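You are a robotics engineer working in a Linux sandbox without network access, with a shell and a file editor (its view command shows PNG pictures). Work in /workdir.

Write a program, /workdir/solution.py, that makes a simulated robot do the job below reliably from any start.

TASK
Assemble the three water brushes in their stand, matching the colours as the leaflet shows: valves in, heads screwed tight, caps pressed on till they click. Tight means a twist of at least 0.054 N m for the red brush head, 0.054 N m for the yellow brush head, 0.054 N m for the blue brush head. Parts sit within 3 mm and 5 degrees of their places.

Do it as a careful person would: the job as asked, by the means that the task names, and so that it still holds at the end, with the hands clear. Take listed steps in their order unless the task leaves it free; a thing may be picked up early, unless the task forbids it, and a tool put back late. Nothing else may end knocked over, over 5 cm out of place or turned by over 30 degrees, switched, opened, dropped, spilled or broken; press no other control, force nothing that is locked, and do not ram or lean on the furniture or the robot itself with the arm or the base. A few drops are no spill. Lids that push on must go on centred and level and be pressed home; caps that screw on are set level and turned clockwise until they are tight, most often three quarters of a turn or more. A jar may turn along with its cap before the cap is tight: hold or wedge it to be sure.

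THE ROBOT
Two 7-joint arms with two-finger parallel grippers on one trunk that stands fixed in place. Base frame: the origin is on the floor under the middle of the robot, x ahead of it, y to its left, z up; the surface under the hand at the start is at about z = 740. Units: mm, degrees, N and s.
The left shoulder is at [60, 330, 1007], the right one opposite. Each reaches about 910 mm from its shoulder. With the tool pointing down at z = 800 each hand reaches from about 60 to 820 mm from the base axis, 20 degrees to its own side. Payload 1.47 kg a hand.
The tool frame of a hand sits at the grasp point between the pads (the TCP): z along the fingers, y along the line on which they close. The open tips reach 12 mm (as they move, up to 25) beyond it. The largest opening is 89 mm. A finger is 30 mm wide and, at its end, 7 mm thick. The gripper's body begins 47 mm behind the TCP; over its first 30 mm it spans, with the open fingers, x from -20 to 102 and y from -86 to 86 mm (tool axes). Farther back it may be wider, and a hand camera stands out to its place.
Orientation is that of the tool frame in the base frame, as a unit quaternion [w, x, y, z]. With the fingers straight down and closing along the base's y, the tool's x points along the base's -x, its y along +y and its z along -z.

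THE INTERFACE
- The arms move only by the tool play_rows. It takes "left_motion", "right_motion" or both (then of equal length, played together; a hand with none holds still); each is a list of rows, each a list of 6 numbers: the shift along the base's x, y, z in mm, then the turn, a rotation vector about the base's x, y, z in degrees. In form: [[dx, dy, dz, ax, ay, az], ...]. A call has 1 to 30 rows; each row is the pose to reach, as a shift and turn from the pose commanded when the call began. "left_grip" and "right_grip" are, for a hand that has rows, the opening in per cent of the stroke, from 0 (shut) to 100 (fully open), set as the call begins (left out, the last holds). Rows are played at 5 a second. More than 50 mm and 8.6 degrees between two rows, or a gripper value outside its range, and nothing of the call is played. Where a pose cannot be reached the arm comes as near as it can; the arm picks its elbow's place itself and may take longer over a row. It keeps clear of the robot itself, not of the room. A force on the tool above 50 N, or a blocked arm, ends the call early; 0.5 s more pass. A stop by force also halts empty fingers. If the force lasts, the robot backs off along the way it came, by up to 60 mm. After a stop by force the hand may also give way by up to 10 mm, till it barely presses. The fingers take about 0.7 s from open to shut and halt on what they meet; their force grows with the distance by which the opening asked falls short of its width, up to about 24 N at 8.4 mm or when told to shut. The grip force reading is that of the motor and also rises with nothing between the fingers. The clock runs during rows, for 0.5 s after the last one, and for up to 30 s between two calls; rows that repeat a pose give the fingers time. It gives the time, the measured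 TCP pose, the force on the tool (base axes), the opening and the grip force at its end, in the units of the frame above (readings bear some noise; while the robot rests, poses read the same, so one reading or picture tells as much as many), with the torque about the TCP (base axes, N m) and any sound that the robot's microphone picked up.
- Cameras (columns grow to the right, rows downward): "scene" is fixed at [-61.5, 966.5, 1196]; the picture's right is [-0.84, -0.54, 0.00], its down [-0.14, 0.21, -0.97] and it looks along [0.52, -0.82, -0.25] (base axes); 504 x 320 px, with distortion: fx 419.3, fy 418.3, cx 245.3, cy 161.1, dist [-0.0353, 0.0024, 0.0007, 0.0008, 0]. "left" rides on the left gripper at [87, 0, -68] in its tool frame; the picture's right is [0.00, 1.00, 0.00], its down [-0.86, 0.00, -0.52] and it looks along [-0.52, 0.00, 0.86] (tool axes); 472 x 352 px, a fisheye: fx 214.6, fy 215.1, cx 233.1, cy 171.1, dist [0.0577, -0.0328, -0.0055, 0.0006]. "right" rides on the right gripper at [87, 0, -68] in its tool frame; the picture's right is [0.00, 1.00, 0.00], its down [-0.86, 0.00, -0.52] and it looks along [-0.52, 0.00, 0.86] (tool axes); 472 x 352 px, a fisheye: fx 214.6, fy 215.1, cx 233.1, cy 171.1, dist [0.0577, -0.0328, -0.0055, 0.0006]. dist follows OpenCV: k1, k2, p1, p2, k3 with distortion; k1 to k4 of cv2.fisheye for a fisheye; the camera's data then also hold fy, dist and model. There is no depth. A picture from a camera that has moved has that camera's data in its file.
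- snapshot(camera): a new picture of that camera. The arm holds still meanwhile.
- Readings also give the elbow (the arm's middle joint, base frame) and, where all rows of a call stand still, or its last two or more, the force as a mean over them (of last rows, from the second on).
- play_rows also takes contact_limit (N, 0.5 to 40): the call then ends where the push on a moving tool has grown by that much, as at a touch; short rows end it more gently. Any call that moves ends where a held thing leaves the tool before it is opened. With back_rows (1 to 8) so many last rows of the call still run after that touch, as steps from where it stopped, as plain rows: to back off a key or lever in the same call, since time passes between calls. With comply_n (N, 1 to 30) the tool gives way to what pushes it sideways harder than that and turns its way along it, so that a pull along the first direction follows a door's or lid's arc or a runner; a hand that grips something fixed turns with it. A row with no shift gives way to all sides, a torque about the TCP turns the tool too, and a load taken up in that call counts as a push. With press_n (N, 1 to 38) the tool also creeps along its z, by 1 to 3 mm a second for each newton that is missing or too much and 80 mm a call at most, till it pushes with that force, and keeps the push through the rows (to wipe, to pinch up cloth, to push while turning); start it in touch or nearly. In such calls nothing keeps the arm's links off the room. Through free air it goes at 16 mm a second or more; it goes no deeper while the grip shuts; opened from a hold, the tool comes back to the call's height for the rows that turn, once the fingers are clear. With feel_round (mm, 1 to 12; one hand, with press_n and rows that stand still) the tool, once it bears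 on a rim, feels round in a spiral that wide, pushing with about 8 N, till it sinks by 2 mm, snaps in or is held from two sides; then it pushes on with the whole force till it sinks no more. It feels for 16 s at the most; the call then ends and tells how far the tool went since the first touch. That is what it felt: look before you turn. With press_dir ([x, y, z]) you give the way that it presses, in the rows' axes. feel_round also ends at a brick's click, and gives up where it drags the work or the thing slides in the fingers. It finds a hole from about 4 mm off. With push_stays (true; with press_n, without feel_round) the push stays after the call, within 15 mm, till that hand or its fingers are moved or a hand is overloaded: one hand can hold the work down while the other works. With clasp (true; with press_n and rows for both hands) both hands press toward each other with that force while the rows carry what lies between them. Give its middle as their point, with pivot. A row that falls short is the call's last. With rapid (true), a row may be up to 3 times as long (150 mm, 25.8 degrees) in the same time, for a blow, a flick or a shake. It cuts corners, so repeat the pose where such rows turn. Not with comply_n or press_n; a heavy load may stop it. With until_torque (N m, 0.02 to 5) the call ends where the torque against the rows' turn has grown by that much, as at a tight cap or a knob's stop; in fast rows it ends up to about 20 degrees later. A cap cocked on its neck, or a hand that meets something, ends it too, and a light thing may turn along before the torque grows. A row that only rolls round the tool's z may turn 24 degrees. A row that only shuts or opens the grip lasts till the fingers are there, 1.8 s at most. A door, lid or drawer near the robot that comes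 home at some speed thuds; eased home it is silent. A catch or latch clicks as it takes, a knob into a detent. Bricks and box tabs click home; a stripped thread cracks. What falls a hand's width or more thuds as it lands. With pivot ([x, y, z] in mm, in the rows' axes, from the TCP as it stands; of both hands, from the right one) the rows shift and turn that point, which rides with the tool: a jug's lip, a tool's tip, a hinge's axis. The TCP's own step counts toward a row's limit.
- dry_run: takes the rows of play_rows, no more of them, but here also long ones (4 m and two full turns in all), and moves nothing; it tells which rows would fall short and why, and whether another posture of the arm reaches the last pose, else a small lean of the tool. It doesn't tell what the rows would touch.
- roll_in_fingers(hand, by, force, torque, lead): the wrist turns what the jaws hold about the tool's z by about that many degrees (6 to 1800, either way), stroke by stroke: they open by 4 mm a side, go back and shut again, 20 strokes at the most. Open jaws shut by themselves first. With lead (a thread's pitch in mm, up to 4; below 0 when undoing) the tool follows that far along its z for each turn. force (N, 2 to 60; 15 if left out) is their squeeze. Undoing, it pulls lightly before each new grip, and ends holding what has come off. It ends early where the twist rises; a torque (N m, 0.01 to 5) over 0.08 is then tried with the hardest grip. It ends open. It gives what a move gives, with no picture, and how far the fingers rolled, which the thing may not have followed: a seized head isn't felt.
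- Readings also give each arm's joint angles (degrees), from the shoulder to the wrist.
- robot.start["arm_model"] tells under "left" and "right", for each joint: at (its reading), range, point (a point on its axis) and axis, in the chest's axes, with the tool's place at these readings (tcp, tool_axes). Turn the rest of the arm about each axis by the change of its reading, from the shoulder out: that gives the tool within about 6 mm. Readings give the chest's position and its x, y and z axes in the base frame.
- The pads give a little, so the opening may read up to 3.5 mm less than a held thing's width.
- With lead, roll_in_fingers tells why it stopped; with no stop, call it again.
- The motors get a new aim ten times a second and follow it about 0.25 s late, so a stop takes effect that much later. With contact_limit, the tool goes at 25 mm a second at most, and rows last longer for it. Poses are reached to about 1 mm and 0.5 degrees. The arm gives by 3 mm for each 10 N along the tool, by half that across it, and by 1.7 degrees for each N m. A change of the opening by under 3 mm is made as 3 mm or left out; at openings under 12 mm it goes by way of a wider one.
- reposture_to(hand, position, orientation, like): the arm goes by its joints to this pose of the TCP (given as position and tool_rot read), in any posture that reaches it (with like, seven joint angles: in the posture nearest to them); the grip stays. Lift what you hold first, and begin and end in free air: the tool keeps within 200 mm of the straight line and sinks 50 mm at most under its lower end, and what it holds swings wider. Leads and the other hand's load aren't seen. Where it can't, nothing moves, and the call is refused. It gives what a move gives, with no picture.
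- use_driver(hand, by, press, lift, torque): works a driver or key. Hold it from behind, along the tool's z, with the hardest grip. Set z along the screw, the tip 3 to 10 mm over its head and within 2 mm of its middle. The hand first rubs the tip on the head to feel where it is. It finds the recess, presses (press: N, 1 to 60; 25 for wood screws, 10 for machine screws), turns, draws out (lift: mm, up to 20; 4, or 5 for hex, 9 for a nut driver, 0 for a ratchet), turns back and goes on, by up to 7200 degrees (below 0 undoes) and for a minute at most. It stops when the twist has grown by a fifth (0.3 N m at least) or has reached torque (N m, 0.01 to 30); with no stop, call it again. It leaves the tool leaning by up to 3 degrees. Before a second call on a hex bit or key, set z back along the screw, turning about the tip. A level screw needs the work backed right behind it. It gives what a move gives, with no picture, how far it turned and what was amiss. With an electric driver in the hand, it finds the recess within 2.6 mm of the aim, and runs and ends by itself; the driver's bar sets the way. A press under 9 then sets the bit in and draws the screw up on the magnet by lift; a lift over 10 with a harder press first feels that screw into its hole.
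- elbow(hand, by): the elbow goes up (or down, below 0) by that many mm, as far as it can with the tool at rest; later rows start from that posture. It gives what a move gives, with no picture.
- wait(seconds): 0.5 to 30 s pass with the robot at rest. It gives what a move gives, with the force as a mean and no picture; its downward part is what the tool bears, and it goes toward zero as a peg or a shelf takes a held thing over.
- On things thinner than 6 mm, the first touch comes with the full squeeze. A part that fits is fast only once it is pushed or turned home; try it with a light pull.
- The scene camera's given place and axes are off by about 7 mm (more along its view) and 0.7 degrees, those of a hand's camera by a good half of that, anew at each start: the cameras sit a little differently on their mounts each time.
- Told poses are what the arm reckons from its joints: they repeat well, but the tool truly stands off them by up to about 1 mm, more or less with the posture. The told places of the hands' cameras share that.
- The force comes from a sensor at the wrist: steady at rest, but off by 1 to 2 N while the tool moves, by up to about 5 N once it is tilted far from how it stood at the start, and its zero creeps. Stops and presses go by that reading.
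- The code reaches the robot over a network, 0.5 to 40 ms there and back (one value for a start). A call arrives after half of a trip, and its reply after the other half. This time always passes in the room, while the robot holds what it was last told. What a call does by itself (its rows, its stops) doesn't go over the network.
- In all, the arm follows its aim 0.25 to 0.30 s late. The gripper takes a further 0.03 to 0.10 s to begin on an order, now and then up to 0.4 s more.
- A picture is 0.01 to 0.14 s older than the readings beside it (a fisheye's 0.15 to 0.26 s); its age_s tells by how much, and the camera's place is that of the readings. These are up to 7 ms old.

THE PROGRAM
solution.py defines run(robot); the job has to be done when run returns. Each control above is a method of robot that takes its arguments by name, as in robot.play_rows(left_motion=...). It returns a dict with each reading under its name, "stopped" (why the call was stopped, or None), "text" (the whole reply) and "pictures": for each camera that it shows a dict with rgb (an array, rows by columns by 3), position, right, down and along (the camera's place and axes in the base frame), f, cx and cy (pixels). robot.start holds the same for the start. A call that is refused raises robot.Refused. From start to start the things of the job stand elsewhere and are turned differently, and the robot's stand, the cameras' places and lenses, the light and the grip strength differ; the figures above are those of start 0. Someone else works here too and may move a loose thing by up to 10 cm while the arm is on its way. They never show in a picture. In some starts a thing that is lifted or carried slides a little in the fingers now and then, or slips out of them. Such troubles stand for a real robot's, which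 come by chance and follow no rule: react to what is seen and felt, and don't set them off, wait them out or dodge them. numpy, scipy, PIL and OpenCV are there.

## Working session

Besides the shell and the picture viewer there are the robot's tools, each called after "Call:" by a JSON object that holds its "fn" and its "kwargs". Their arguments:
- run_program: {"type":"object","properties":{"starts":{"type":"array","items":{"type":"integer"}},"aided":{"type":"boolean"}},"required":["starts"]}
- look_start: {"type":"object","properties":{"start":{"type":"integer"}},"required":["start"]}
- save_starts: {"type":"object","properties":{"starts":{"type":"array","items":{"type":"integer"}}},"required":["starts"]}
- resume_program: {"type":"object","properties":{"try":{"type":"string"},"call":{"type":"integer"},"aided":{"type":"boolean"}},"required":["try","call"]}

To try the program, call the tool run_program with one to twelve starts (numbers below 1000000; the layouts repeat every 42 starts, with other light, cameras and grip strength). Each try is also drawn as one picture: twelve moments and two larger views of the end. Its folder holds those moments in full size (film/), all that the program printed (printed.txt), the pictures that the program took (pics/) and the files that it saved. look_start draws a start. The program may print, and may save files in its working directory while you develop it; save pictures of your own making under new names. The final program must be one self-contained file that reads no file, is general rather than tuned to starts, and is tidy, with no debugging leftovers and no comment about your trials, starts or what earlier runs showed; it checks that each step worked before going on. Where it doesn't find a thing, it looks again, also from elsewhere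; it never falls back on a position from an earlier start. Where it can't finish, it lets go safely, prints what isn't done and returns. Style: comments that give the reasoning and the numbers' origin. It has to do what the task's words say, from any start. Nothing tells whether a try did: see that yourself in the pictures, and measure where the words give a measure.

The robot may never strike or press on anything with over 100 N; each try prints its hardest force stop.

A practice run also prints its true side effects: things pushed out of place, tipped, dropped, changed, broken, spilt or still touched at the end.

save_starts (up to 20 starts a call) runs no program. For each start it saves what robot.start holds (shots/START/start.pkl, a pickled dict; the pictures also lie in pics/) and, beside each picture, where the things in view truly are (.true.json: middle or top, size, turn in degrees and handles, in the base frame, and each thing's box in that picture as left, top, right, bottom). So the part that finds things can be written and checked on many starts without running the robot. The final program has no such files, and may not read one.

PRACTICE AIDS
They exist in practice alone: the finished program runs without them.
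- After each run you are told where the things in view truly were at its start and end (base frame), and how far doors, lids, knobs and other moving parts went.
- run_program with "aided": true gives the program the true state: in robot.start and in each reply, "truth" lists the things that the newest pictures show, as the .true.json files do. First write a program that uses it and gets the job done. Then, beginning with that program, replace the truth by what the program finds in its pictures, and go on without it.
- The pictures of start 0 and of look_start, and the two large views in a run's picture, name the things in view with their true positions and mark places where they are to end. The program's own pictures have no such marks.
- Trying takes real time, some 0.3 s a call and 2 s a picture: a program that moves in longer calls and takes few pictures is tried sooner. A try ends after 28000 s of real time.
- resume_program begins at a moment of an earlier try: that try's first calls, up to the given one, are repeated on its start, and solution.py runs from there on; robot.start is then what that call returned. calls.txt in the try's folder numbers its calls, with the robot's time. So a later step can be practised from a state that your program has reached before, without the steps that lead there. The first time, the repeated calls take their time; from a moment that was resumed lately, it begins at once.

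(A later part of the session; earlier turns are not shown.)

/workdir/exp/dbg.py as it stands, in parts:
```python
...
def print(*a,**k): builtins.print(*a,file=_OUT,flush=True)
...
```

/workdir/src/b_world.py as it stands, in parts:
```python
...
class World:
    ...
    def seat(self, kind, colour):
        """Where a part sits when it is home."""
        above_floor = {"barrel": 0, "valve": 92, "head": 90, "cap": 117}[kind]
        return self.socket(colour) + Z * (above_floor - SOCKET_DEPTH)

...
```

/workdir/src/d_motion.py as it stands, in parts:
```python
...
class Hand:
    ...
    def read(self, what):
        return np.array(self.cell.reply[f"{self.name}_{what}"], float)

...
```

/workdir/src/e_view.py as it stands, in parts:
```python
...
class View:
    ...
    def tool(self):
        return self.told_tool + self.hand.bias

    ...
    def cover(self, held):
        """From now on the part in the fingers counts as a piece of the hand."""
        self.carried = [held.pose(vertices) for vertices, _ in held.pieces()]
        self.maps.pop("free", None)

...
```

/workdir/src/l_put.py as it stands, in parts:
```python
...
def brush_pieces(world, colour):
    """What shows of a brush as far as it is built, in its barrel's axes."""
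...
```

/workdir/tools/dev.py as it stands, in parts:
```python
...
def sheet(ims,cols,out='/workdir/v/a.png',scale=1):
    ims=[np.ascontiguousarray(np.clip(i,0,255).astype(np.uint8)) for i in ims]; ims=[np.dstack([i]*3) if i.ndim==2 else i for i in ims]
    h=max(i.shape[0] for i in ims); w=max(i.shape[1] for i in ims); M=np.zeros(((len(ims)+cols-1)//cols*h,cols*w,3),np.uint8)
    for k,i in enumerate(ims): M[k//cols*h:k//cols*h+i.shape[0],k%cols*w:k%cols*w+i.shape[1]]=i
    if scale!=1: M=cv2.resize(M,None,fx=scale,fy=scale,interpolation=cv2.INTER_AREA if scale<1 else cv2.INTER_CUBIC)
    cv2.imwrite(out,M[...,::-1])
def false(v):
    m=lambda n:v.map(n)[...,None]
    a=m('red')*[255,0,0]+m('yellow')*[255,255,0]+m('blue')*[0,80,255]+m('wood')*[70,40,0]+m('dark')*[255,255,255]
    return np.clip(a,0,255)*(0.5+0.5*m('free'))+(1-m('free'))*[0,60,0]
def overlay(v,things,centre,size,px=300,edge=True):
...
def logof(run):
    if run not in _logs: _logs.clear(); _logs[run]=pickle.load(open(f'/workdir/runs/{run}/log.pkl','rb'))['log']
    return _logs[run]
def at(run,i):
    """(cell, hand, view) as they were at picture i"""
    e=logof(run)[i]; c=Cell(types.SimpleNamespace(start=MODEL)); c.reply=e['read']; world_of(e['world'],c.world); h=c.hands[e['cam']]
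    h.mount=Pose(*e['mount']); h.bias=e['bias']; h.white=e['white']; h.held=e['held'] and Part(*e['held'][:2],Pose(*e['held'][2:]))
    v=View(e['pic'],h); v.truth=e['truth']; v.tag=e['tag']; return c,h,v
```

```bash
cd /workdir && cat src/k_pick.py src/l_put.py exp/dbg.py exp/one.py tools/dev.py
```

```text
# ---------------------------------------------------------------- picking a part up

class Gone(Trouble):
    """The part isn't where it was thought to be."""


def eyes_round(world, part, headings, elevations, distance=135.0):
    """Camera places round a part; those with no other thing in the line of sight come first."""
    eyes = [part.middle + distance * (heading(yaw) * np.cos(up) + Z * np.sin(up)) for up in np.radians(elevations) for yaw in headings]
    marks = part.pose(np.outer([0, SHOWN[part.kind][-1][1]], Z)) + 3 * Z
    others = near(world.solids(skip=[part]), part.middle, distance)
    return sorted(eyes, key=lambda eye: any(solid.blocks(marks, eye).any() for solid in others))


def recognise(world, part, views, spread):
    """The part as close views show it, or Gone."""
    score, middle, axis = search(world, part.kind, part.colour, part.middle, views, spread)
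    if score < 0.4:
        raise Gone(f"the {part} isn't where it was")
    return middle, axis


def examine(hand, part):
    """Looks at a part from above and then from the side, along it if it lies: that shows which way round it is.
    Puts it and its neighbours right in the world, and returns it with the views."""
    world, kind = hand.cell.world, part.kind
    back = heading_of(hand.arm.points[0] - part.middle)
    views = [hand.look(part.middle, eyes_round(world, part, back + np.array([180, 90, -90, 0]), [60] if kind == "valve" else [85, 70]))]
    middle, axis = recognise(world, part, views, 12)
    part.pose = lay(kind, middle, axis)
    if kind == "valve" or abs(axis[2]) > 0.7:
        headings = heading_of(views[0].pose.p - middle) + np.array([90, -90, 135, -135])
    else:
        headings = heading_of(axis) + np.array([0, 180, 25, -25, 155, 205])
    views.append(hand.look(middle, eyes_round(world, part, headings, [48, 62])))
    seen, support = identify(kind, part.colour, *recognise(world, part, views, 6), views, world.fixtures())
    if support < 0.4:
        raise Gone(f"the {part} doesn't look like one from near")
    part.pose = seen.pose
    for other in world.loose:
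        if other is not part and near(other.solids(), part.middle, 35 + LENGTH[kind] / 2):
            seen, support = identify(other.kind, other.colour, other.middle, other.pose.axis, views, world.fixtures())
            if support > 0.5:
                other.pose = seen.pose
    return views


def holding(hand):
    """The pads give a little, and a round part that sits at their very edge reads narrower still."""
    return hand.held is not None and -3.5 < hand.opening - WIDTH[hand.held.kind] < 2.5


def check_hold(hand):
    if not holding(hand):
        name, hand.held = hand.held, None
        raise Gone(f"the {name} isn't between the fingers")


def pick(hand, part, grasp, joints, views):
    """Hovers, makes sure that the part is still there, comes down feeling for obstacles, grips and lifts."""
    world = hand.cell.world
    hand.grip(grasp.opening)
    hand.go(joints, grasp.tool + HOVER * Z)
    view = hand.picture()
    if fit(part.pieces(), part.pose, [view], [1, 1, 1, 1, 1, 0], MIDDLE[part.kind] * Z, 3.0, world.fixtures())[1] < 0.3:
        raise Gone(f"the {part} has moved")
    high = grasp.tool + Z * (LENGTH[part.kind] * abs(part.pose.axis[2]) + 18)
    touched = hand.glide(high, contact_limit=4) or hand.glide(grasp.tool, step=2.0, contact_limit=3)
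    if touched and hand.pose.p[2] > grasp.tool.p[2] + 1.5:
        hand.glide(grasp.tool + HOVER * Z)
        raise Trouble(f"the fingers met something on their way round the {part}")
    if touched:   # shutting them while they touch a board would drag it along
        hand.glide(hand.aim + Z * 1.2)
    hand.grip(0)
    world.loose.remove(part)
    hand.held = part.at(grasp.held.pose + (hand.pose.local(part.middle) - grasp.held.middle) * [1, 0, 1])
    hand.glide(hand.aim + 15 * Z, step=5.0)
    hand.glide(grasp.tool + (HOVER + 15) * Z)
    check_hold(hand)


# ---------------------------------------------------------------- putting a part in

class StandMoved(Trouble):
    """The stand isn't where it was thought to be."""


def brush_pieces(world, colour):
    """What shows of a brush as far as it is built, in its barrel's axes."""
    kinds, base = world.built[colour], world.seat("barrel", colour).inverse()
    pieces = Part("barrel", colour, None).pieces()["head" in kinds:]   # a head covers the neck
    if kinds[-1] == "barrel":
        return pieces + [(ring(BORE_RADIUS, LENGTH["barrel"]), "hole")]
    lift = REST["head"] if kinds[-1] == "head" and colour not in world.tight else 0
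    for kind, shown in {"valve": [("valve", slice(1, 3))], "head": [("head", slice(3))], "cap": [("head", slice(1)), ("cap", slice(1))]}[kinds[-1]]:
        part = Part(kind, colour, base @ world.seat(kind, colour) + Z * lift)
        pieces += [(part.pose(vertices), material) for vertices, material in part.pieces()[shown]]
    return pieces


def sight_brush(world, colour, views):
    """The barrel's pose and the support of the brush's outline, or the stand's if the socket is empty. The stand
    may have crept a little, and a barrel can lean by 2 degrees in its socket."""
    stand, support = fit(stand_marks(world), world.stand, views, [3, 3, 0, 0, 0, 2], reach=8, solids=world.brush_solids())
    if support > 0.6:
        world.stand = stand
    barrel = world.seat("barrel", colour)
    if world.built[colour]:
        leaning = [barrel.nudged([0, 0, 0, x, y, 0]) for x, y in grid((0, -1.5, 1.5), (0, -1.5, 1.5))]
        barrel, support = best_fit(brush_pieces(world, colour), leaning, views, [0.7, 0.7, 0.5, 1.5, 1.5, 1], SOCKET_DEPTH / 2 * Z,
                                   4.0, world.fixtures() + world.brush_solids(but=colour))
    print("   brush support", round(support, 2), barrel(102 * Z).round(2), world.socket(colour).p.round(2))
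    return barrel, support


def sight_held(held, view):
    """The part as it sits in the fingers now. It can slide between the pads and swing about their line, no more."""
    pivot = held.pose.local(tip_depth(view.opening) * Z)[2] * Z
    pose, support = fit(held.pieces(), view.tool @ held.pose, [view], [0.1, 1, 1, 2, 0.1, 0], pivot, 4.0)
    seen = view.tool.inverse() @ pose
    print("   held support", round(support, 2), held.pose.local(seen.p).round(2), round(angle(held.pose.axis, seen.axis), 1))
    return held.at(seen)


def feel_in(hand, home, kind):
    """Lowers the part by feel. Where it stands on a rim, it is lifted and tried again a little to the side.
    Tells if it went in."""
    depth = ENTRY[kind] - REST[kind]
    height = depth + 3
    for radius, yaw in [(0, 0)] + [(1.4, yaw) for yaw in (0, 180, 90, 270)] + [(2.4, yaw) for yaw in (45, 225, 135, 315)]:
        place = home + radius * (home.R @ hand.held.pose.R @ heading(90 + yaw))
        hand.glide(place + Z * height, contact_limit=4)
        touched = hand.glide(place - 4 * Z, step=1.4, contact_limit=3)
        short = hand.pose.p[2] - home.p[2]
        print("   feel", radius, yaw, bool(touched), round(short, 1), hand.read("wrist_force"))
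        if touched and 1.5 < short < depth - 4:   # it is past the rim, and only rubs
            touched = hand.glide(place - 4 * Z, step=1.4, contact_limit=8)
            short = hand.pose.p[2] - home.p[2]
            print("   more", bool(touched), round(short, 1), hand.read("wrist_force"))
        check_hold(hand)
        if not touched:
            return False
        if short < 0.55 * depth:
            return True
        height = short + 4
        hand.glide(hand.aim + 4 * Z)
    return False


def put(hand, colour):
    """Carries the held part to its place in that colour's socket, sets it in and lets go."""
    world, kind = hand.cell.world, hand.held.kind
    found = plan_put(hand, hand.held, colour)
    if found is None:
        raise Trouble(f"the {hand.name} hand can't put the {hand.held} in as it holds it")
    joints, yaw, aside = found
    back, _, _ = approach(hand.held, world.seat(kind, colour).nudged([0, 0, 0, 0, 0, yaw]), aside)
    hand.go(joints, back)
    views = []
    while len(views) < 2:
        if views:
            hand.glide(over, contact_limit=5)
        views.append(hand.picture())
        check_hold(hand)
        barrel, support = sight_brush(world, colour, views)
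        if support < 0.4 and len(views) == 1:
            raise StandMoved("the stand isn't where it was")
        seat = world.seat(kind, colour).nudged([0, 0, 0, 0, 0, yaw])
        seat.p[:2] = barrel(Z * (seat.p[2] + ENTRY[kind] / 2 - barrel.p[2]))[:2]
        back, over, home = approach(hand.held, seat, aside)
    if not feel_in(hand, home, kind):
        hand.glide(over)
        raise Trouble(f"the {hand.held} doesn't go in")
    hand.grip(WIDTH[kind] + 12)
    hand.held = None
    world.built[colour].append(kind)
    hand.glide(hand.aim + (-25 * home.axis * [1, 1, 0] + 12 * Z), step=10.0)
    hand.glide(over + (-45 * home.axis + 25 * Z))


def upright_over(cell, hand, colour, low, opening, sweep):
    """Brings a hand, the given one if it can, upright over a brush. It has to be able to come down till its tips
    are at the height low, and there to turn by the sweep. Returns that hand."""
    world = cell.world
    solids, balls = world.solids(skip_brush=colour), np.vstack([finger_balls(opening), palm_balls(opening)])
    at = np.array([*world.socket(colour).p[:2], low + tip_depth(opening)])
    for hand in (hand, hand.other):
        hand.other.park()
        outward = heading_of(at - hand.arm.points[0])
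        options = []
        for yaw in range(-120, 121, 15):
            pose = Pose(at, frame(-Z, heading(outward + yaw)))
            room = min(clearance(placed(balls, pose.nudged([0, 0, 0, 0, 0, by])), solids) for by in np.linspace(0, sweep, 7))
            if room >= 2:
                options.append((abs(yaw) - 5 * min(room, 15), pose))
        for _, pose in sorted(options, key=lambda option: option[0]):
            high = Pose([*at[:2], STAND_TOP + 200], pose.R)
            found = postures_along(hand, [high, pose], opening, solids)
            if found:
                hand.grip(opening)
                hand.go(found[1], high)
                return hand
    raise Trouble(f"no hand can get over the {colour} brush")


# ---- dev hooks
import pickle, time, os, traceback
np.set_printoptions(precision=2,suppress=True,linewidth=200)
import builtins
_OUT=open('trace.txt','w')
def print(*a,**k): builtins.print(*a,file=_OUT,flush=True)
LOG=[]; TAG=['survey']; T={}; LAST=[None]; CELL=[None]
START=int(os.getcwd().split('start')[-1]) if 'start' in os.getcwd() else -1
def dump_world(w):
    P=lambda p:None if p is None else (p.p,p.R)
    return dict(stand=P(w.stand),slots=dict(w.slots),leaflet=P(w.leaflet),boards=[(b.pose.p,b.pose.R,b.railed) for b in w.boards],loose=[(p.kind,p.colour,p.pose.p,p.pose.R) for p in w.loose],clutter=[(s.pose.p,s.half) for s in w.clutter],built={k:list(v) for k,v in w.built.items()},tight=set(w.tight))
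_V=View.__init__
def _init(s,pic,hand):
    import sys
    _V(s,pic,hand); h=hand.held; f=sys._getframe(1); names=[]
    while f: names.append(f.f_code.co_name); f=f.f_back
    tag='calib' if 'circle_stand' in names else 'survey' if 'survey' in names else [n for n in names if n not in('picture','look','wrapped','<listcomp>')][0]
    LOG.append(dict(tag=tag,cam=hand.name,pic=pic,read={k:v for k,v in hand.cell.reply.items() if k not in('pictures','truth','text')},truth=LAST[0],
        held=h and (h.kind,h.colour,h.pose.p,h.pose.R),mount=(hand.mount.p,hand.mount.R),bias=hand.bias,white=hand.white,world=dump_world(hand.cell.world)))
    print(f'  pic {len(LOG)-1} {tag} t={hand.cell.reply["clock"]}')
View.__init__=_init
_C=Cell.__init__
def _cinit(s,robot):
    class R:
        def __getattr__(s,k):
            f=getattr(robot,k)
            if not callable(f) or k=='Refused': return f
            def g(**a):
                r=f(**a)
                x=' | '.join(l for l in r.get('text','').split('\n') if l and not l.startswith(('left_','right_','chest','clock','stops so')) and 'joints allow' not in l)
                if x and k!='snapshot' and 'truth' not in x: print('     >',k,r.get('clock'),x.replace('the force on the tool changed by as much as was asked; the commanded pose now lies on the row\'s line, as far along as the tool got','touch')[:300])
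                return r
            return g
        def snapshot(s,**k):
            r=robot.snapshot(**k); LAST[0]=r.get('truth')
            for t in r.get('truth',[]):
                if 'centre' in t: T[t['name'],tuple(t['centre'])]=t
            return r
    _C(s,R()); CELL[0]=s
Cell.__init__=_cinit
def truth(*keys):
    r=CELL[0].robot.snapshot(camera='scene')
    for t in r.get('truth',[]):
        if all(k in t['name'] for k in keys): print('    truth',{k:v for k,v in t.items() if k not in('box','size')})
def describe(g):
    t=g.held.pose.inverse(); tip=t([0,0,tip_depth(WIDTH[g.held.kind])]); a=g.held.pose.axis
    return f"pitch {angle(a,-Z):.0f} side {np.sign(a[0]+1e-6):.0f} tip {tip[1:]} open {g.opening} merit {g.merit:.2f} tilt {angle(g.tool.axis,-Z):.0f}"
def save(): pickle.dump(dict(log=LOG,truth=list(T.values())),open('log.pkl','wb'))

def show(h,tag): print('   ',tag,h.cell.reply['clock'],h.pose.p,'F',h.read('wrist_force'),'T',h.read('torque'),'w',h.opening,'J7',h.joints[6])
def tipto(h,z,**k):
    p=Pose([*h.cell.world.socket(COL).p[:2],z+tip_depth(h.opening)],h.aim.R); return h.glide(p,**k)
def run(robot):
    global COL
    cell=Cell(robot); w=cell.world
    try:
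        explore(cell); print([(h.mount.p,h.bias) for h in cell.hands.values()])
        best=lambda p:max([g.merit for g in grasps(w,p)]+[0])
        COL=max(COLOURS,key=lambda c:min(best(p) for p in w.loose if p.colour==c))
        for kind in SHAPES:
            part=max([p for p in w.loose if p.kind==kind and p.colour in(COL,None)],key=best)
            hand=cell.hands['left' if part.middle[1]>0 else 'right']; hand.other.park(); hand.grip(0)
            try: views=examine(hand,part)
            except Gone:
                w.loose.remove(part); part=find_parts(w,survey(hand),[(kind,part.colour)])[0]; w.loose.append(part); views=examine(hand,part)
            print(part,part.middle,part.pose.axis)
            g,j=plan_pick(hand,part,COL); print(describe(g))
            pick(hand,part,g,j,views); show(hand,'picked')
            put(hand,COL); truth(kind)
            if kind=='valve':
                hand=upright_over(cell,hand,COL,860,0,0); sight_brush(w,COL,[hand.picture()])
                tipto(hand,868,contact_limit=3); tipto(hand,855,step=1.0,contact_limit=2); show(hand,'touch')
                for n in (8,15): hand.rows(np.zeros((4,6)),press_n=n); show(hand,f'press {n}')
                tipto(hand,940); truth('valve')
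            if kind=='head':
                hand=upright_over(cell,hand,COL,842,32,60); sight_brush(w,COL,[hand.picture()])
                tipto(hand,848,contact_limit=3); show(hand,'down')
                if START%2:
                    for i in range(4):
                        r=cell.call('roll_in_fingers',hand=hand.name,by=1200,force=15,lead=2,torque=0.07); show(hand,'roll'); truth(COL,'head')
                        if r.get('fingers rolled',0)<1100: break
                else:
                    def spin(by,step=24,**k):
                        n=int(np.ceil(abs(by)/step)); return hand.rows([[0,0,0,0,0,-by*(i+1)/n] for i in range(n)],**k)
                    for i in range(8):
                        spin(-120-hand.joints[6]); hand.grip(0); show(hand,'gripped')
                        st=spin(240,12,until_torque=0.03); show(hand,f'spun {st}'); truth(COL,'head')
                        if st: break
                        hand.grip(32)
                    for i in range(14 if START%4==0 else 3):
                        spin(4); show(hand,'more')
                    truth(COL,'head'); hand.grip(32)
                tipto(hand,940); w.tight.add(COL)
            if kind=='cap':
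                hand=upright_over(cell,hand,COL,910,0,0); sight_brush(w,COL,[hand.picture()])
                tipto(hand,935,contact_limit=3); tipto(hand,905,step=1.0,contact_limit=2); show(hand,'touch')
                for n in (5,10,15,20,26,33): hand.rows(np.zeros((4,6)),press_n=n); show(hand,f'press {n}')
                tipto(hand,960); truth(COL); sight_brush(w,COL,[hand.picture()])
    except Exception: print(traceback.format_exc()); builtins.print(traceback.format_exc()[-150:])
    finally: save()
# offline harness: loads src/*.py and rebuilds Views from logged pictures
import glob,pickle,sys,time,types
for f in sorted(glob.glob('/workdir/src/*.py')): exec(compile(open(f).read(),f,'exec'))
np.set_printoptions(precision=2,suppress=True,linewidth=200)
MODEL=pickle.load(open('/workdir/shots/0/start.pkl','rb'))
def load(run):
    d=pickle.load(open(f'/workdir/runs/{run}/log.pkl','rb')); log=d['log'] if isinstance(d,dict) else d
    cell=Cell(types.SimpleNamespace(start=MODEL)); views=[]
    for e in log:
        cell.reply=e['read']; v=View(e['pic'],cell.hands[e['cam']]); v.tag=e['tag']; v.cam=e['cam']; v.read=e['read']; views.append(v)
    for h in cell.hands.values():
        vs=[v for v in views if v.hand is h and v.tag=='survey'] or [v for v in views if v.hand is h]
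        if vs:
            px=np.concatenate([v.rgb[20:200:4,100:380:4].reshape(-1,3) for v in vs]).astype(float); px=px[(px.max(1)<250)&(px.max(1)>70)]
            h.white=3*np.median(px/px.sum(1,keepdims=True),0)
    return cell,views,(d.get('truth') if isinstance(d,dict) else None)
def sheet(ims,cols,out='/workdir/v/a.png',scale=1):
    ims=[np.ascontiguousarray(np.clip(i,0,255).astype(np.uint8)) for i in ims]; ims=[np.dstack([i]*3) if i.ndim==2 else i for i in ims]
    h=max(i.shape[0] for i in ims); w=max(i.shape[1] for i in ims); M=np.zeros(((len(ims)+cols-1)//cols*h,cols*w,3),np.uint8)
    for k,i in enumerate(ims): M[k//cols*h:k//cols*h+i.shape[0],k%cols*w:k%cols*w+i.shape[1]]=i
    if scale!=1: M=cv2.resize(M,None,fx=scale,fy=scale,interpolation=cv2.INTER_AREA if scale<1 else cv2.INTER_CUBIC)
    cv2.imwrite(out,M[...,::-1])
def false(v):
    m=lambda n:v.map(n)[...,None]
    a=m('red')*[255,0,0]+m('yellow')*[255,255,0]+m('blue')*[0,80,255]+m('wood')*[70,40,0]+m('dark')*[255,255,255]
    return np.clip(a,0,255)*(0.5+0.5*m('free'))+(1-m('free'))*[0,60,0]
def overlay(v,things,centre,size,px=300,edge=True):
    ray=unit(centre-v.pose.p); R=frame(ray,v.pose.R[:,0]); g=(np.arange(px)+.5)/px*size-size/2
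    P=centre+g[None,:,None]*R[:,0]+g[:,None,None]*R[:,1]; uv=v.project(P).astype(np.float32)
    im=cv2.remap(v.map('rgb'),uv,None,cv2.INTER_CUBIC); im=np.ascontiguousarray(np.clip(im*min(2,200/np.percentile(im,98)),0,255).astype(np.uint8))
    for t in things:
        pieces,pose=(t.pieces(),t.pose) if hasattr(t,'pose') else t
        pts=pose(outline(pieces,pose,v)[0]); d=(pts-v.pose.p)@R; q=d[:,:2]/d[:,2:]*np.linalg.norm(centre-v.pose.p); q=(q/size+.5)*px-.5
        for a in q: cv2.circle(im,tuple((a*16).round().astype(int).tolist()),12,(0,255,0),-1,cv2.LINE_AA,4)
    return im
def label(im,t):
    im=np.ascontiguousarray(np.clip(im,0,255).astype(np.uint8)); cv2.putText(im,t,(3,12),0,0.42,(255,0,255),1); return im
def tfind(T,name): return [t for t in T if name in t['name'] and 'centre' in t]
def prepare(run,boards=True):
    c,V,T=load(run); w=c.world; sv=[v for v in V if v.tag=='survey']
    for h in c.hands.values():
        own=[v for v in sv if v.hand is h][:3]; h.white=table_colour(own); assert find_stand(w,own)
        h.ok=calibrate(h,own,[v for v in V if v.hand is h and v.tag=='calib'][:4])
    if boards: w.boards=find_boards(sv); w.leaflet=find_leaflet(sv)
    return c,V,T
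def ortho(v,pose,w,h,res,step=10):
    gx,gy=np.arange(-w/2,w/2,res)+res/2,np.arange(-h/2,h/2,res)+res/2
    P=pose(np.dstack([*np.meshgrid(gx,-gy),np.zeros((len(gy),len(gx)))])); im=cv2.remap(v.map('rgb'),v.project(P).astype(np.float32),None,cv2.INTER_CUBIC)
    im=np.ascontiguousarray(np.clip(im*min(2.5,215/np.percentile(im,97)),0,255).astype(np.uint8))
    if step:
        for x in np.arange(-(w//2//step)*step,w/2,step):
            for y in np.arange(-(h//2//step)*step,h/2,step): cv2.circle(im,(int((x+w/2)/res),int((y+h/2)/res)),2 if x%50==0 and y%50==0 else 1,(0,255,0) if x and y else (255,0,255),-1)
    return im
ALL=[(k,c) for k in('barrel','head','cap') for c in COLOURS]+[('valve',None)]*3
def compare(p,T):
    ts=[t for t in T if 'centre' in t and p.kind in t['name'] and (p.colour or '') in t['name']]
    if not ts: return 'no truth'
    L={'red':58,'yellow':60,'blue':63}[p.colour] if p.kind=='head' else LENGTH[p.kind]; m=p.pose(L/2*Z)
    t=min(ts,key=lambda t:np.linalg.norm(m-t['centre'])); tilt=angle(p.pose.axis,Z); dy=(heading_of(p.pose.axis)-t['yaw']-90+90)%180-90
    return f"err {m-t['centre']} tilt {tilt:.0f}/{t['tilt']} dyaw {dy if 10<t['tilt']<170 else 0:.1f}"
def world_of(d,w=None):
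    w=w or World(); P=lambda p:None if p is None else Pose(*p)
    w.stand=P(d['stand']); w.slots=d['slots']; w.leaflet=P(d['leaflet']); w.boards=[Board(Pose(p,R),r) for p,R,r in d['boards']]
    w.loose=[Part(k,cc,Pose(p,R)) for k,cc,p,R in d['loose']]; w.clutter=[Solid(Pose(p,np.eye(3)),h) for p,h in d['clutter']]
    if 'built' in d: w.built={k:list(v) for k,v in d['built'].items()}; w.tight=set(d['tight'])
    return w
_logs={}
def logof(run):
    if run not in _logs: _logs.clear(); _logs[run]=pickle.load(open(f'/workdir/runs/{run}/log.pkl','rb'))['log']
    return _logs[run]
def at(run,i):
    """(cell, hand, view) as they were at picture i"""
    e=logof(run)[i]; c=Cell(types.SimpleNamespace(start=MODEL)); c.reply=e['read']; world_of(e['world'],c.world); h=c.hands[e['cam']]
    h.mount=Pose(*e['mount']); h.bias=e['bias']; h.white=e['white']; h.held=e['held'] and Part(*e['held'][:2],Pose(*e['held'][2:]))
    v=View(e['pic'],h); v.truth=e['truth']; v.tag=e['tag']; return c,h,v
```

View /workdir/v/lay0.png

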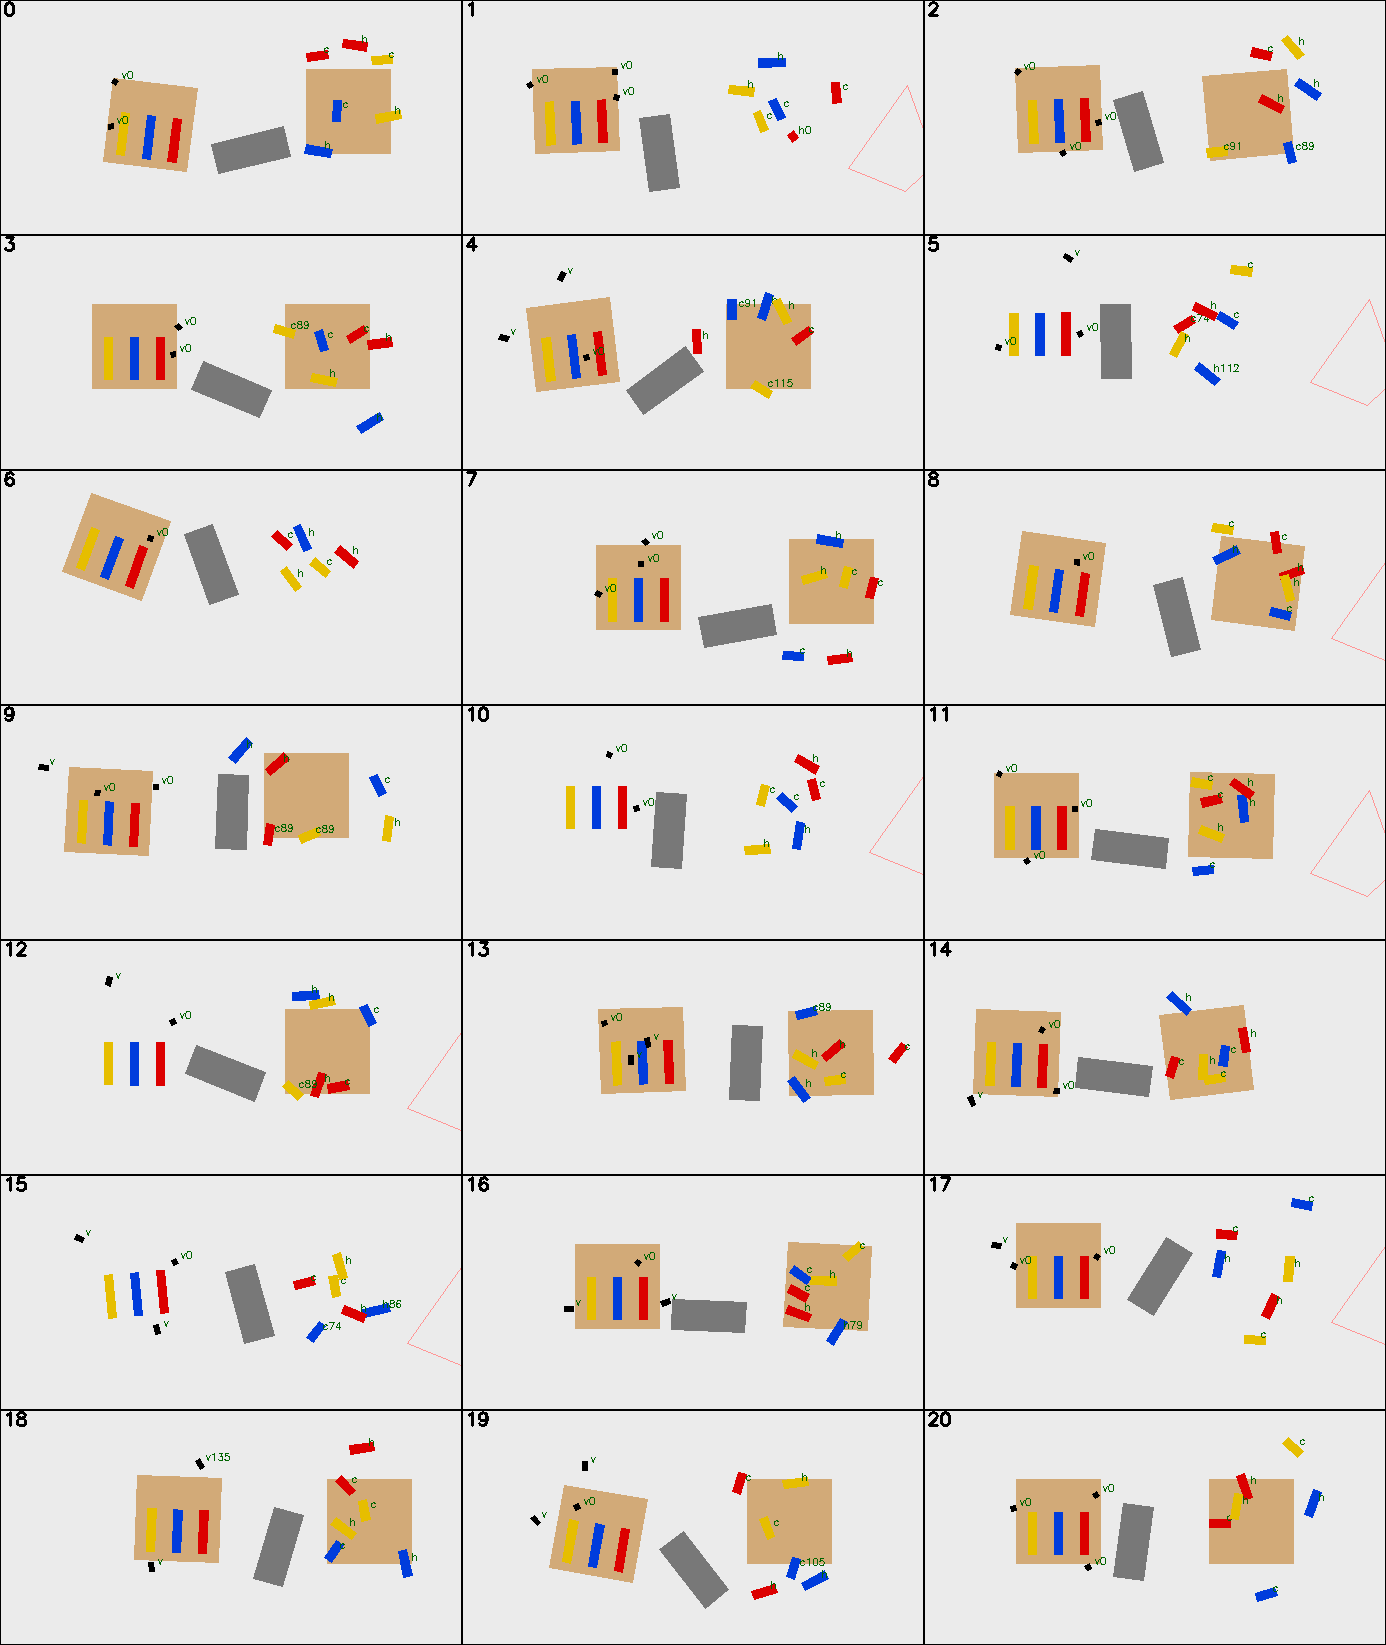

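```bash
cd /workdir && export OMP_NUM_THREADS=1 && ls runs | tail -8 && ls runs/019_start0 && cat runs/019_start0/trace.txt | cut -c1-220 | tail -120
```

```text
017_start3
017_start7
018_start0
018_start2
018_start3
019_start0
019_start2
019_start3
calls.txt
film
film.png
log.pkl
pics
printed.txt
solution.py
trace.txt
   brush support 0.94 [524.66   5.8  850.  ] [524.66   5.8  776.  ]
     > play_rows 136.3 stopped in row 26 (left hand): touch
   feel 0 0 True -0.4 [ 0.6 -0.2  1.1]
    truth {'name': 'red water brush barrel', 'centre': [566.0, 134.0, 768.0], 'yaw': -97.0, 'tilt': 90, 'foot_top_z': [761.0, 776.0]}
    truth {'name': 'yellow water brush barrel', 'centre': [581.0, 257.0, 768.0], 'yaw': -97.0, 'tilt': 90, 'foot_top_z': [761.0, 776.0]}
    truth {'name': 'blue water brush barrel', 'centre': [524.0, 5.0, 799.0], 'yaw': -76.0, 'tilt': 0, 'foot_top_z': [748.0, 850.0]}
  pic 19 examine t=150.8
  pic 20 examine t=153.9
valve [705.37 276.72 762.75] [-0. -0.  1.]
pitch 0 side 1 tip [ 0. 11.] open 20.4 merit 1.13 tilt 0
  pic 21 pick t=161.6
    picked 171.2 [704.9  276.8  855.93] F [0.3 0.  0.1] T [0.   0.06 0.  ] w 12.0 J7 -124.3
  pic 22 put t=176.0
   held support 0.82 [-0.01 -0.33 -0.64] 0.6
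   brush support 0.72 [523.05   4.97 849.99] [523.94   5.32 776.  ]
  pic 23 put t=180.7
   held support 0.78 [-0.01  0.14 -0.06] 0.4
   brush support 0.69 [524.84   4.93 849.85] [524.06   5.71 776.  ]
     > play_rows 185.2 stopped in row 13 (left hand): touch
   feel 0 0 True 0.4 [ 0.  -0.3  0.5]
    truth {'name': 'flow valve', 'centre': [674.0, 92.0, 760.0], 'yaw': -151.0, 'tilt': 0, 'foot_top_z': [749.0, 771.0]}
    truth {'name': 'flow valve', 'centre': [524.0, 5.0, 851.0], 'yaw': 59.0, 'tilt': 0, 'foot_top_z': [840.0, 862.0]}
    truth {'name': 'flow valve', 'centre': [599.0, 286.0, 760.0], 'yaw': 6.0, 'tilt': 0, 'foot_top_z': [749.0, 771.0]}
  pic 24 run t=191.4
   brush support 0.62 [524.12   4.72 849.98] [523.8    5.37 776.  ]
     > play_rows 198.1 stopped in row 10 (left hand): touch
    touch 198.1 [523.8    5.4  885.93] F [ 0.3 -0.2  0.8] T [0.04 0.05 0.  ] w 0.0 J7 -4.3
    press 8 199.5 [524.9    4.4  885.63] F [0.  0.1 8.4] T [0.01 0.02 0.  ] w 0.0 J7 -4.6
    press 15 200.8 [527.2    3.6  885.23] F [ 0.1  0.4 14.8] T [0.   0.07 0.  ] w 0.0 J7 -4.7
    truth {'name': 'flow valve', 'centre': [674.0, 92.0, 760.0], 'yaw': -151.0, 'tilt': 0, 'foot_top_z': [749.0, 771.0]}
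    truth {'name': 'flow valve', 'centre': [524.0, 6.0, 851.0], 'yaw': 59.0, 'tilt': 0, 'foot_top_z': [840.0, 862.0]}
    truth {'name': 'flow valve', 'centre': [599.0, 286.0, 760.0], 'yaw': 6.0, 'tilt': 0, 'foot_top_z': [749.0, 771.0]}
  pic 25 examine t=209.8
  pic 26 examine t=213.1
blue head [ 537.14 -225.56  759.31] [ 0.17  0.98 -0.  ]
pitch 70 side 1 tip [-2.25 12.  ] open 29.0 merit 1.29 tilt 20
  pic 27 pick t=218.5
    picked 226.5 [ 538.2  -218.5   850.65] F [-0.3  0.2  0.3] T [-0.01 -0.06  0.02] w 19.2 J7 -46.3
  pic 28 put t=234.0
   held support 0.57 [-0.02 -0.23  0.07] 0.3
   brush support 0.77 [524.19   5.9  849.98] [523.99   5.2  776.  ]
  pic 29 put t=238.5
   held support 0.54 [-0.01  0.08  0.07] 0.4
   brush support 0.76 [524.18   5.8  849.95] [524.18   5.06 776.  ]
     > play_rows 243.2 stopped in row 13 (right hand): touch
   feel 0 0 True 6.6 [-0.5 -0.1  1.4]
     > play_rows 245.0 stopped in row 6 (right hand): touch
   more True 6.5 [-0.5 -0.1  2.2]
    truth {'name': 'red brush head', 'centre': [792.0, -296.0, 750.0], 'yaw': 172.0, 'tilt': 90, 'foot_top_z': [739.0, 761.0]}
    truth {'name': 'yellow brush head', 'centre': [622.0, -375.0, 759.0], 'yaw': -170.0, 'tilt': 90, 'foot_top_z': [746.0, 772.0]}
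    truth {'name': 'blue brush head', 'centre': [524.0, 6.0, 876.0], 'yaw': -137.0, 'tilt': 0, 'foot_top_z': [844.0, 907.0]}
  pic 30 run t=257.1
   brush support 0.75 [523.37   5.27 849.99] [524.08   5.56 776.  ]
    down 262.1 [524.4    5.4  872.45] F [0.  0.3 0.3] T [-0.05  0.    0.  ] w 32.5 J7 0.0
    gripped 264.6 [524.3    5.6  872.25] F [-0.2  0.2  0.3] T [-0.02 -0.03  0.  ] w 19.5 J7 -112.8
    spun None 270.0 [523.8    5.8  872.65] F [-0.3  0.2  0.2] T [-0.04 -0.03  0.01] w 19.5 J7 113.9
    truth {'name': 'blue brush head', 'centre': [524.0, 5.0, 876.0], 'yaw': -17.0, 'tilt': 0, 'foot_top_z': [844.0, 908.0]}
    gripped 274.5 [523.8    5.8  872.55] F [-0.3  0.4  0.1] T [-0.05 -0.06  0.  ] w 18.8 J7 -107.5
    spun None 281.0 [524.     5.4  871.95] F [-0.2  0.1  0.2] T [-0.05  0.01  0.01] w 18.8 J7 119.7
    truth {'name': 'blue brush head', 'centre': [524.0, 5.0, 874.0], 'yaw': 105.0, 'tilt': 0, 'foot_top_z': [842.0, 905.0]}
    gripped 285.6 [524.2    5.5  872.25] F [-0.3  0.3  0.6] T [-0.04 -0.04  0.  ] w 18.8 J7 -106.7
    spun None 291.8 [523.8    6.2  872.55] F [-0.8  1.1  0.2] T [0.13 0.04 0.01] w 18.8 J7 119.6
    truth {'name': 'blue brush head', 'centre': [524.0, 6.0, 873.0], 'yaw': -135.0, 'tilt': 0, 'foot_top_z': [842.0, 905.0]}
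    gripped 296.6 [524.1    6.1  872.45] F [-0.5  0.   0.1] T [-0.02 -0.04  0.  ] w 19.2 J7 -106.9
    spun None 303.9 [523.9    5.8  872.15] F [-0.4  0.5  0.2] T [-0.01 -0.01  0.  ] w 19.2 J7 120.0
    truth {'name': 'blue brush head', 'centre': [524.0, 6.0, 871.0], 'yaw': -15.0, 'tilt': 0, 'foot_top_z': [840.0, 903.0]}
    gripped 308.6 [524.3    5.5  872.65] F [-0.1  0.   0.4] T [-0.01 -0.01  0.  ] w 19.2 J7 -106.8
     > play_rows 311.3 stopped in row 11 (right hand): the torque grew by the amount asked; the commanded pose is now the measured one
    spun stopped in row 11 (right hand): the torque grew by the amount asked; the commanded pose is now the measured one 311.3 [523.3    5.7  871.85] F [-0.3 -0.2  0.1] T [-0.05 -0.05 -0.01] w 19.2 J7 -0.6
    truth {'name': 'blue brush head', 'centre': [524.0, 6.0, 870.0], 'yaw': -126.0, 'tilt': 0, 'foot_top_z': [838.0, 901.0]}
    more 312.1 [523.5    5.3  871.75] F [-0.2  0.2  0.3] T [-0.04 -0.02  0.  ] w 19.2 J7 3.2
    more 312.8 [523.4    5.5  871.75] F [0.1 0.  0.2] T [-0.02  0.03  0.05] w 19.2 J7 6.8
    more 313.6 [523.3    5.6  871.75] F [0.2 0.  0.2] T [-0.05  0.    0.09] w 19.2 J7 10.6
    more 314.3 [523.4    5.6  871.75] F [-0.2  0.2  0.2] T [-0.02 -0.01  0.1 ] w 19.2 J7 14.4
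    more 315.0 [523.4    5.6  871.75] F [0.  0.4 0.2] T [-0.05  0.    0.19] w 19.2 J7 17.9
    more 315.8 [523.3    5.8  871.75] F [ 0.  -0.2  0.2] T [-0.02 -0.03  0.26] w 19.2 J7 21.7
    more 316.5 [523.3    5.8  871.75] F [0.  0.1 0.1] T [-0.02  0.01  0.19] w 19.5 J7 25.7
    more 317.2 [523.4    5.7  871.75] F [0.  0.3 0.4] T [-0.02  0.02  0.15] w 19.5 J7 29.6
    more 318.0 [523.3    5.8  871.65] F [-0.1 -0.1  0.4] T [ 0.01 -0.02  0.11] w 19.5 J7 33.3
    more 318.7 [523.3    5.9  871.65] F [0.1 0.  0.2] T [-0.02  0.01  0.07] w 19.2 J7 37.3
    more 319.6 [523.3    5.9  871.65] F [-0.1  0.1  0.2] T [-0.03  0.    0.13] w 19.2 J7 40.8
    more 320.3 [523.3    5.9  871.65] F [-0.2  0.   0.3] T [ 0.   -0.01  0.2 ] w 18.8 J7 44.4
    more 321.0 [523.2    6.   871.65] F [-0.1  0.2  0. ] T [-0.03 -0.02  0.28] w 19.2 J7 48.0
    more 321.8 [523.5    5.7  871.65] F [-0.5  0.9  0.1] T [0.02 0.   0.2 ] w 19.2 J7 51.7
    truth {'name': 'blue brush head', 'centre': [524.0, 5.0, 870.0], 'yaw': -146.0, 'tilt': 0, 'foot_top_z': [838.0, 901.0]}
  pic 31 examine t=330.3
  pic 32 examine t=336.3
blue cap [ 636.15 -251.56  758.98] [ 1.   -0.03 -0.  ]
pitch 70 side 1 tip [-1.5 28. ] open 28.0 merit 1.29 tilt 20
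  pic 33 pick t=340.7
    picked 349.5 [ 647.7  -252.2   850.45] F [ 0.1  0.1 -0.5] T [-0.01  0.04  0.  ] w 19.2 J7 5.7
  pic 34 put t=357.1
   held support 0.6 [-0.01  0.41 -0.02] 0.8
   brush support 0.74 [524.39   4.94 850.01] [523.91   5.13 776.  ]
  pic 35 put t=361.6
   held support 0.61 [-0.02 -0.03  0.03] 0.3
   brush support 0.8 [524.37   5.08 850.01] [523.95   4.98 776.  ]
     > play_rows 369.5 stopped in row 30 (right hand): touch
   feel 0 0 True 2.2 [-0.2 -0.4  1.7]
     > play_rows 371.4 stopped in row 5 (right hand): touch
   more True 1.9 [-0.3 -0.4  3.4]
    truth {'name': 'red brush cap', 'centre': [767.0, -206.0, 750.0], 'yaw': 8.0, 'tilt': 90, 'foot_top_z': [736.0, 763.0]}
    truth {'name': 'yellow brush cap', 'centre': [757.0, -360.0, 750.0], 'yaw': 3.0, 'tilt': 90, 'foot_top_z': [738.0, 761.0]}
    truth {'name': 'blue brush cap', 'centre': [524.0, 6.0, 891.0], 'yaw': -160.0, 'tilt': 0, 'foot_top_z': [867.0, 916.0]}
  pic 36 run t=382.5
   brush support 0.68 [523.16   5.25 850.02] [524.01   5.85 776.  ]
     > play_rows 389.2 stopped in row 23 (right hand): touch
    touch 389.2 [524.2    6.5  940.15] F [-0.1  0.1  1. ] T [-0.04  0.   -0.01] w 0.0 J7 -0.8
    press 5 390.5 [524.1    6.5  939.85] F [ 0.  -0.1  4.5] T [-0.02  0.02 -0.01] w 0.0 J7 -0.8
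     > play_rows 391.9 heard: snap
    press 10 391.9 [525.5    6.4  938.95] F [-0.3  0.1  8.7] T [-0.1   0.07 -0.01] w 0.0 J7 -0.9
    press 15 393.2 [526.     7.9  938.65] F [-0.7 -0.5 14.8] T [-0.08  0.1   0.  ] w 0.0 J7 -0.8
    press 20 394.5 [526.9    7.9  938.95] F [-0.9 -0.6 19.8] T [-0.09  0.13  0.  ] w 0.0 J7 -0.9
    press 26 395.9 [527.9    8.8  938.95] F [-1.1 -0.8 26. ] T [-0.13  0.17  0.02] w 0.0 J7 -0.9
    press 33 397.2 [529.2   10.4  938.65] F [-1.  -0.7 32.9] T [-0.19  0.24  0.02] w 0.0 J7 -0.8
    truth {'name': 'blue water brush barrel', 'centre': [524.0, 6.0, 799.0], 'yaw': -76.0, 'tilt': 0, 'foot_top_z': [748.0, 850.0]}
    truth {'name': 'blue brush head', 'centre': [524.0, 6.0, 870.0], 'yaw': -138.0, 'tilt': 0, 'foot_top_z': [838.0, 901.0]}
    truth {'name': 'blue brush cap', 'centre': [524.0, 6.0, 890.0], 'yaw': -160.0, 'tilt': 0, 'foot_top_z': [865.0, 914.0]}
  pic 37 run t=399.4
   brush support 0.58 [523.66   5.6  850.  ] [523.78   5.81 776.  ]
```

```bash
cd /workdir && export OMP_NUM_THREADS=1 && tail -30 runs/019_start2/trace.txt | cut -c1-200; cat > /tmp/a.py <<'E'
exec(open('/workdir/tools/dev.py').read())
n=len(logof('019_start2')); print(n)
c,h,v=at('019_start2',34); w=c.world; print(w.built,w.tight, list(c.reply.keys()))
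col=[k for k in w.built if w.built[k]][0]
v.cover(h.held)
b=w.seat('barrel',col)
sheet([v.rgb,false(v),overlay(v,[(brush_pieces(w,col),b),h.held.at(v.tool@h.held.pose)],b(110*Z),160,352)],3)
print(logof('019_start0')[37]['read'].keys())
E
python /tmp/a.py
```

```text
   brush support 0.68 [639.06  59.37 849.99] [639.77  59.47 776.  ]
    down 263.3 [639.9   59.9  873.01] F [ 0.  -0.1 -0.1] T [ 0.03 -0.01  0.01] w 31.9 J7 5.1
    gripped 266.0 [640.    59.4  872.61] F [0.2 0.  0.1] T [0.02 0.02 0.01] w 19.7 J7 121.0
    spun None 271.8 [639.8   59.3  872.41] F [ 0.2 -0.2 -0.1] T [-0.03  0.    0.  ] w 19.7 J7 -102.6
    truth {'name': 'blue brush head', 'centre': [640.0, 59.0, 876.0], 'yaw': -78.0, 'tilt': 1, 'foot_top_z': [844.0, 908.0]}
    gripped 274.5 [640.    59.5  872.71] F [ 0.1 -0.3  0.3] T [0.02 0.02 0.  ] w 19.2 J7 -85.6
     > play_rows 275.8 stopped in row 3 (left hand): the torque grew by the amount asked; the commanded pose is now the measured one
    spun stopped in row 3 (left hand): the torque grew by the amount asked; the commanded pose is now the measured one 275.8 [640.2   59.8  872.51] F [ 0.4 -0.3  0.2] T [0.01 0.03 0.  ] w 19.2 J7 -107
    truth {'name': 'blue brush head', 'centre': [639.0, 59.0, 874.0], 'yaw': -99.0, 'tilt': 0, 'foot_top_z': [843.0, 906.0]}
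    more 276.6 [639.9   59.5  872.61] F [ 0.1 -0.2  0. ] T [-0.02  0.01  0.01] w 19.2 J7 -110.8
    more 277.3 [639.9   59.3  872.61] F [ 0.3 -0.2  0. ] T [0.   0.   0.02] w 19.2 J7 -114.5
    more 278.1 [640.    59.4  872.51] F [ 0.2 -0.4  0.1] T [0.   0.01 0.02] w 19.2 J7 -118.1
    truth {'name': 'blue brush head', 'centre': [639.0, 59.0, 874.0], 'yaw': -111.0, 'tilt': 0, 'foot_top_z': [843.0, 906.0]}
  pic 31 examine t=288.4
  pic 32 examine t=295.3
blue cap [ 535.4  -320.93  757.82] [0.98 0.19 0.  ]
pitch 70 side 1 tip [-0.75 28.  ] open 28.0 merit 1.24 tilt 20
  pic 33 pick t=305.7
    picked 313.7 [ 547.   -318.6   850.77] F [-0.3 -0.1  0.1] T [ 0.   -0.03  0.  ] w 19.2 J7 -6.9
  pic 34 put t=319.7
   held support 0.52 [-0.01  0.64 -0.61] 0.6
   brush support 0.0 [639.33  58.   850.  ] [639.33  58.   776.  ]
Traceback (most recent call last):
  File "solution.py", line 1716, in run
    put(hand,COL); truth(kind)
    ~~~^^^^^^^^^^
  File "solution.py", line 1609, in put
    raise StandMoved("the stand isn't where it was")
<run_path>.StandMoved: the stand isn't where it was

35
{'red': [], 'yellow': [], 'blue': ['barrel', 'valve', 'head']} {'blue'} ['stopped', 'clock', 'left_position', 'left_tool_rot', 'left_wrist_force', 'left_mean force', 'left_torque', 'left_width', 'left_grip_force', 'left_joint angles', 'left_elbow', 'right_position', 'right_tool_rot', 'right_wrist_force', 'right_mean force', 'right_torque', 'right_width', 'right_grip_force', 'right_joint angles', 'right_elbow', 'chest position', 'chest axes']
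dict_keys(['stopped', 'clock', 'left_position', 'left_tool_rot', 'left_wrist_force', 'left_mean force', 'left_torque', 'left_width', 'left_grip_force', 'left_joint angles', 'left_elbow', 'right_position', 'right_tool_rot', 'right_wrist_force', 'right_mean force', 'right_torque', 'right_width', 'right_grip_force', 'right_joint angles', 'right_elbow', 'chest position', 'chest axes'])
```

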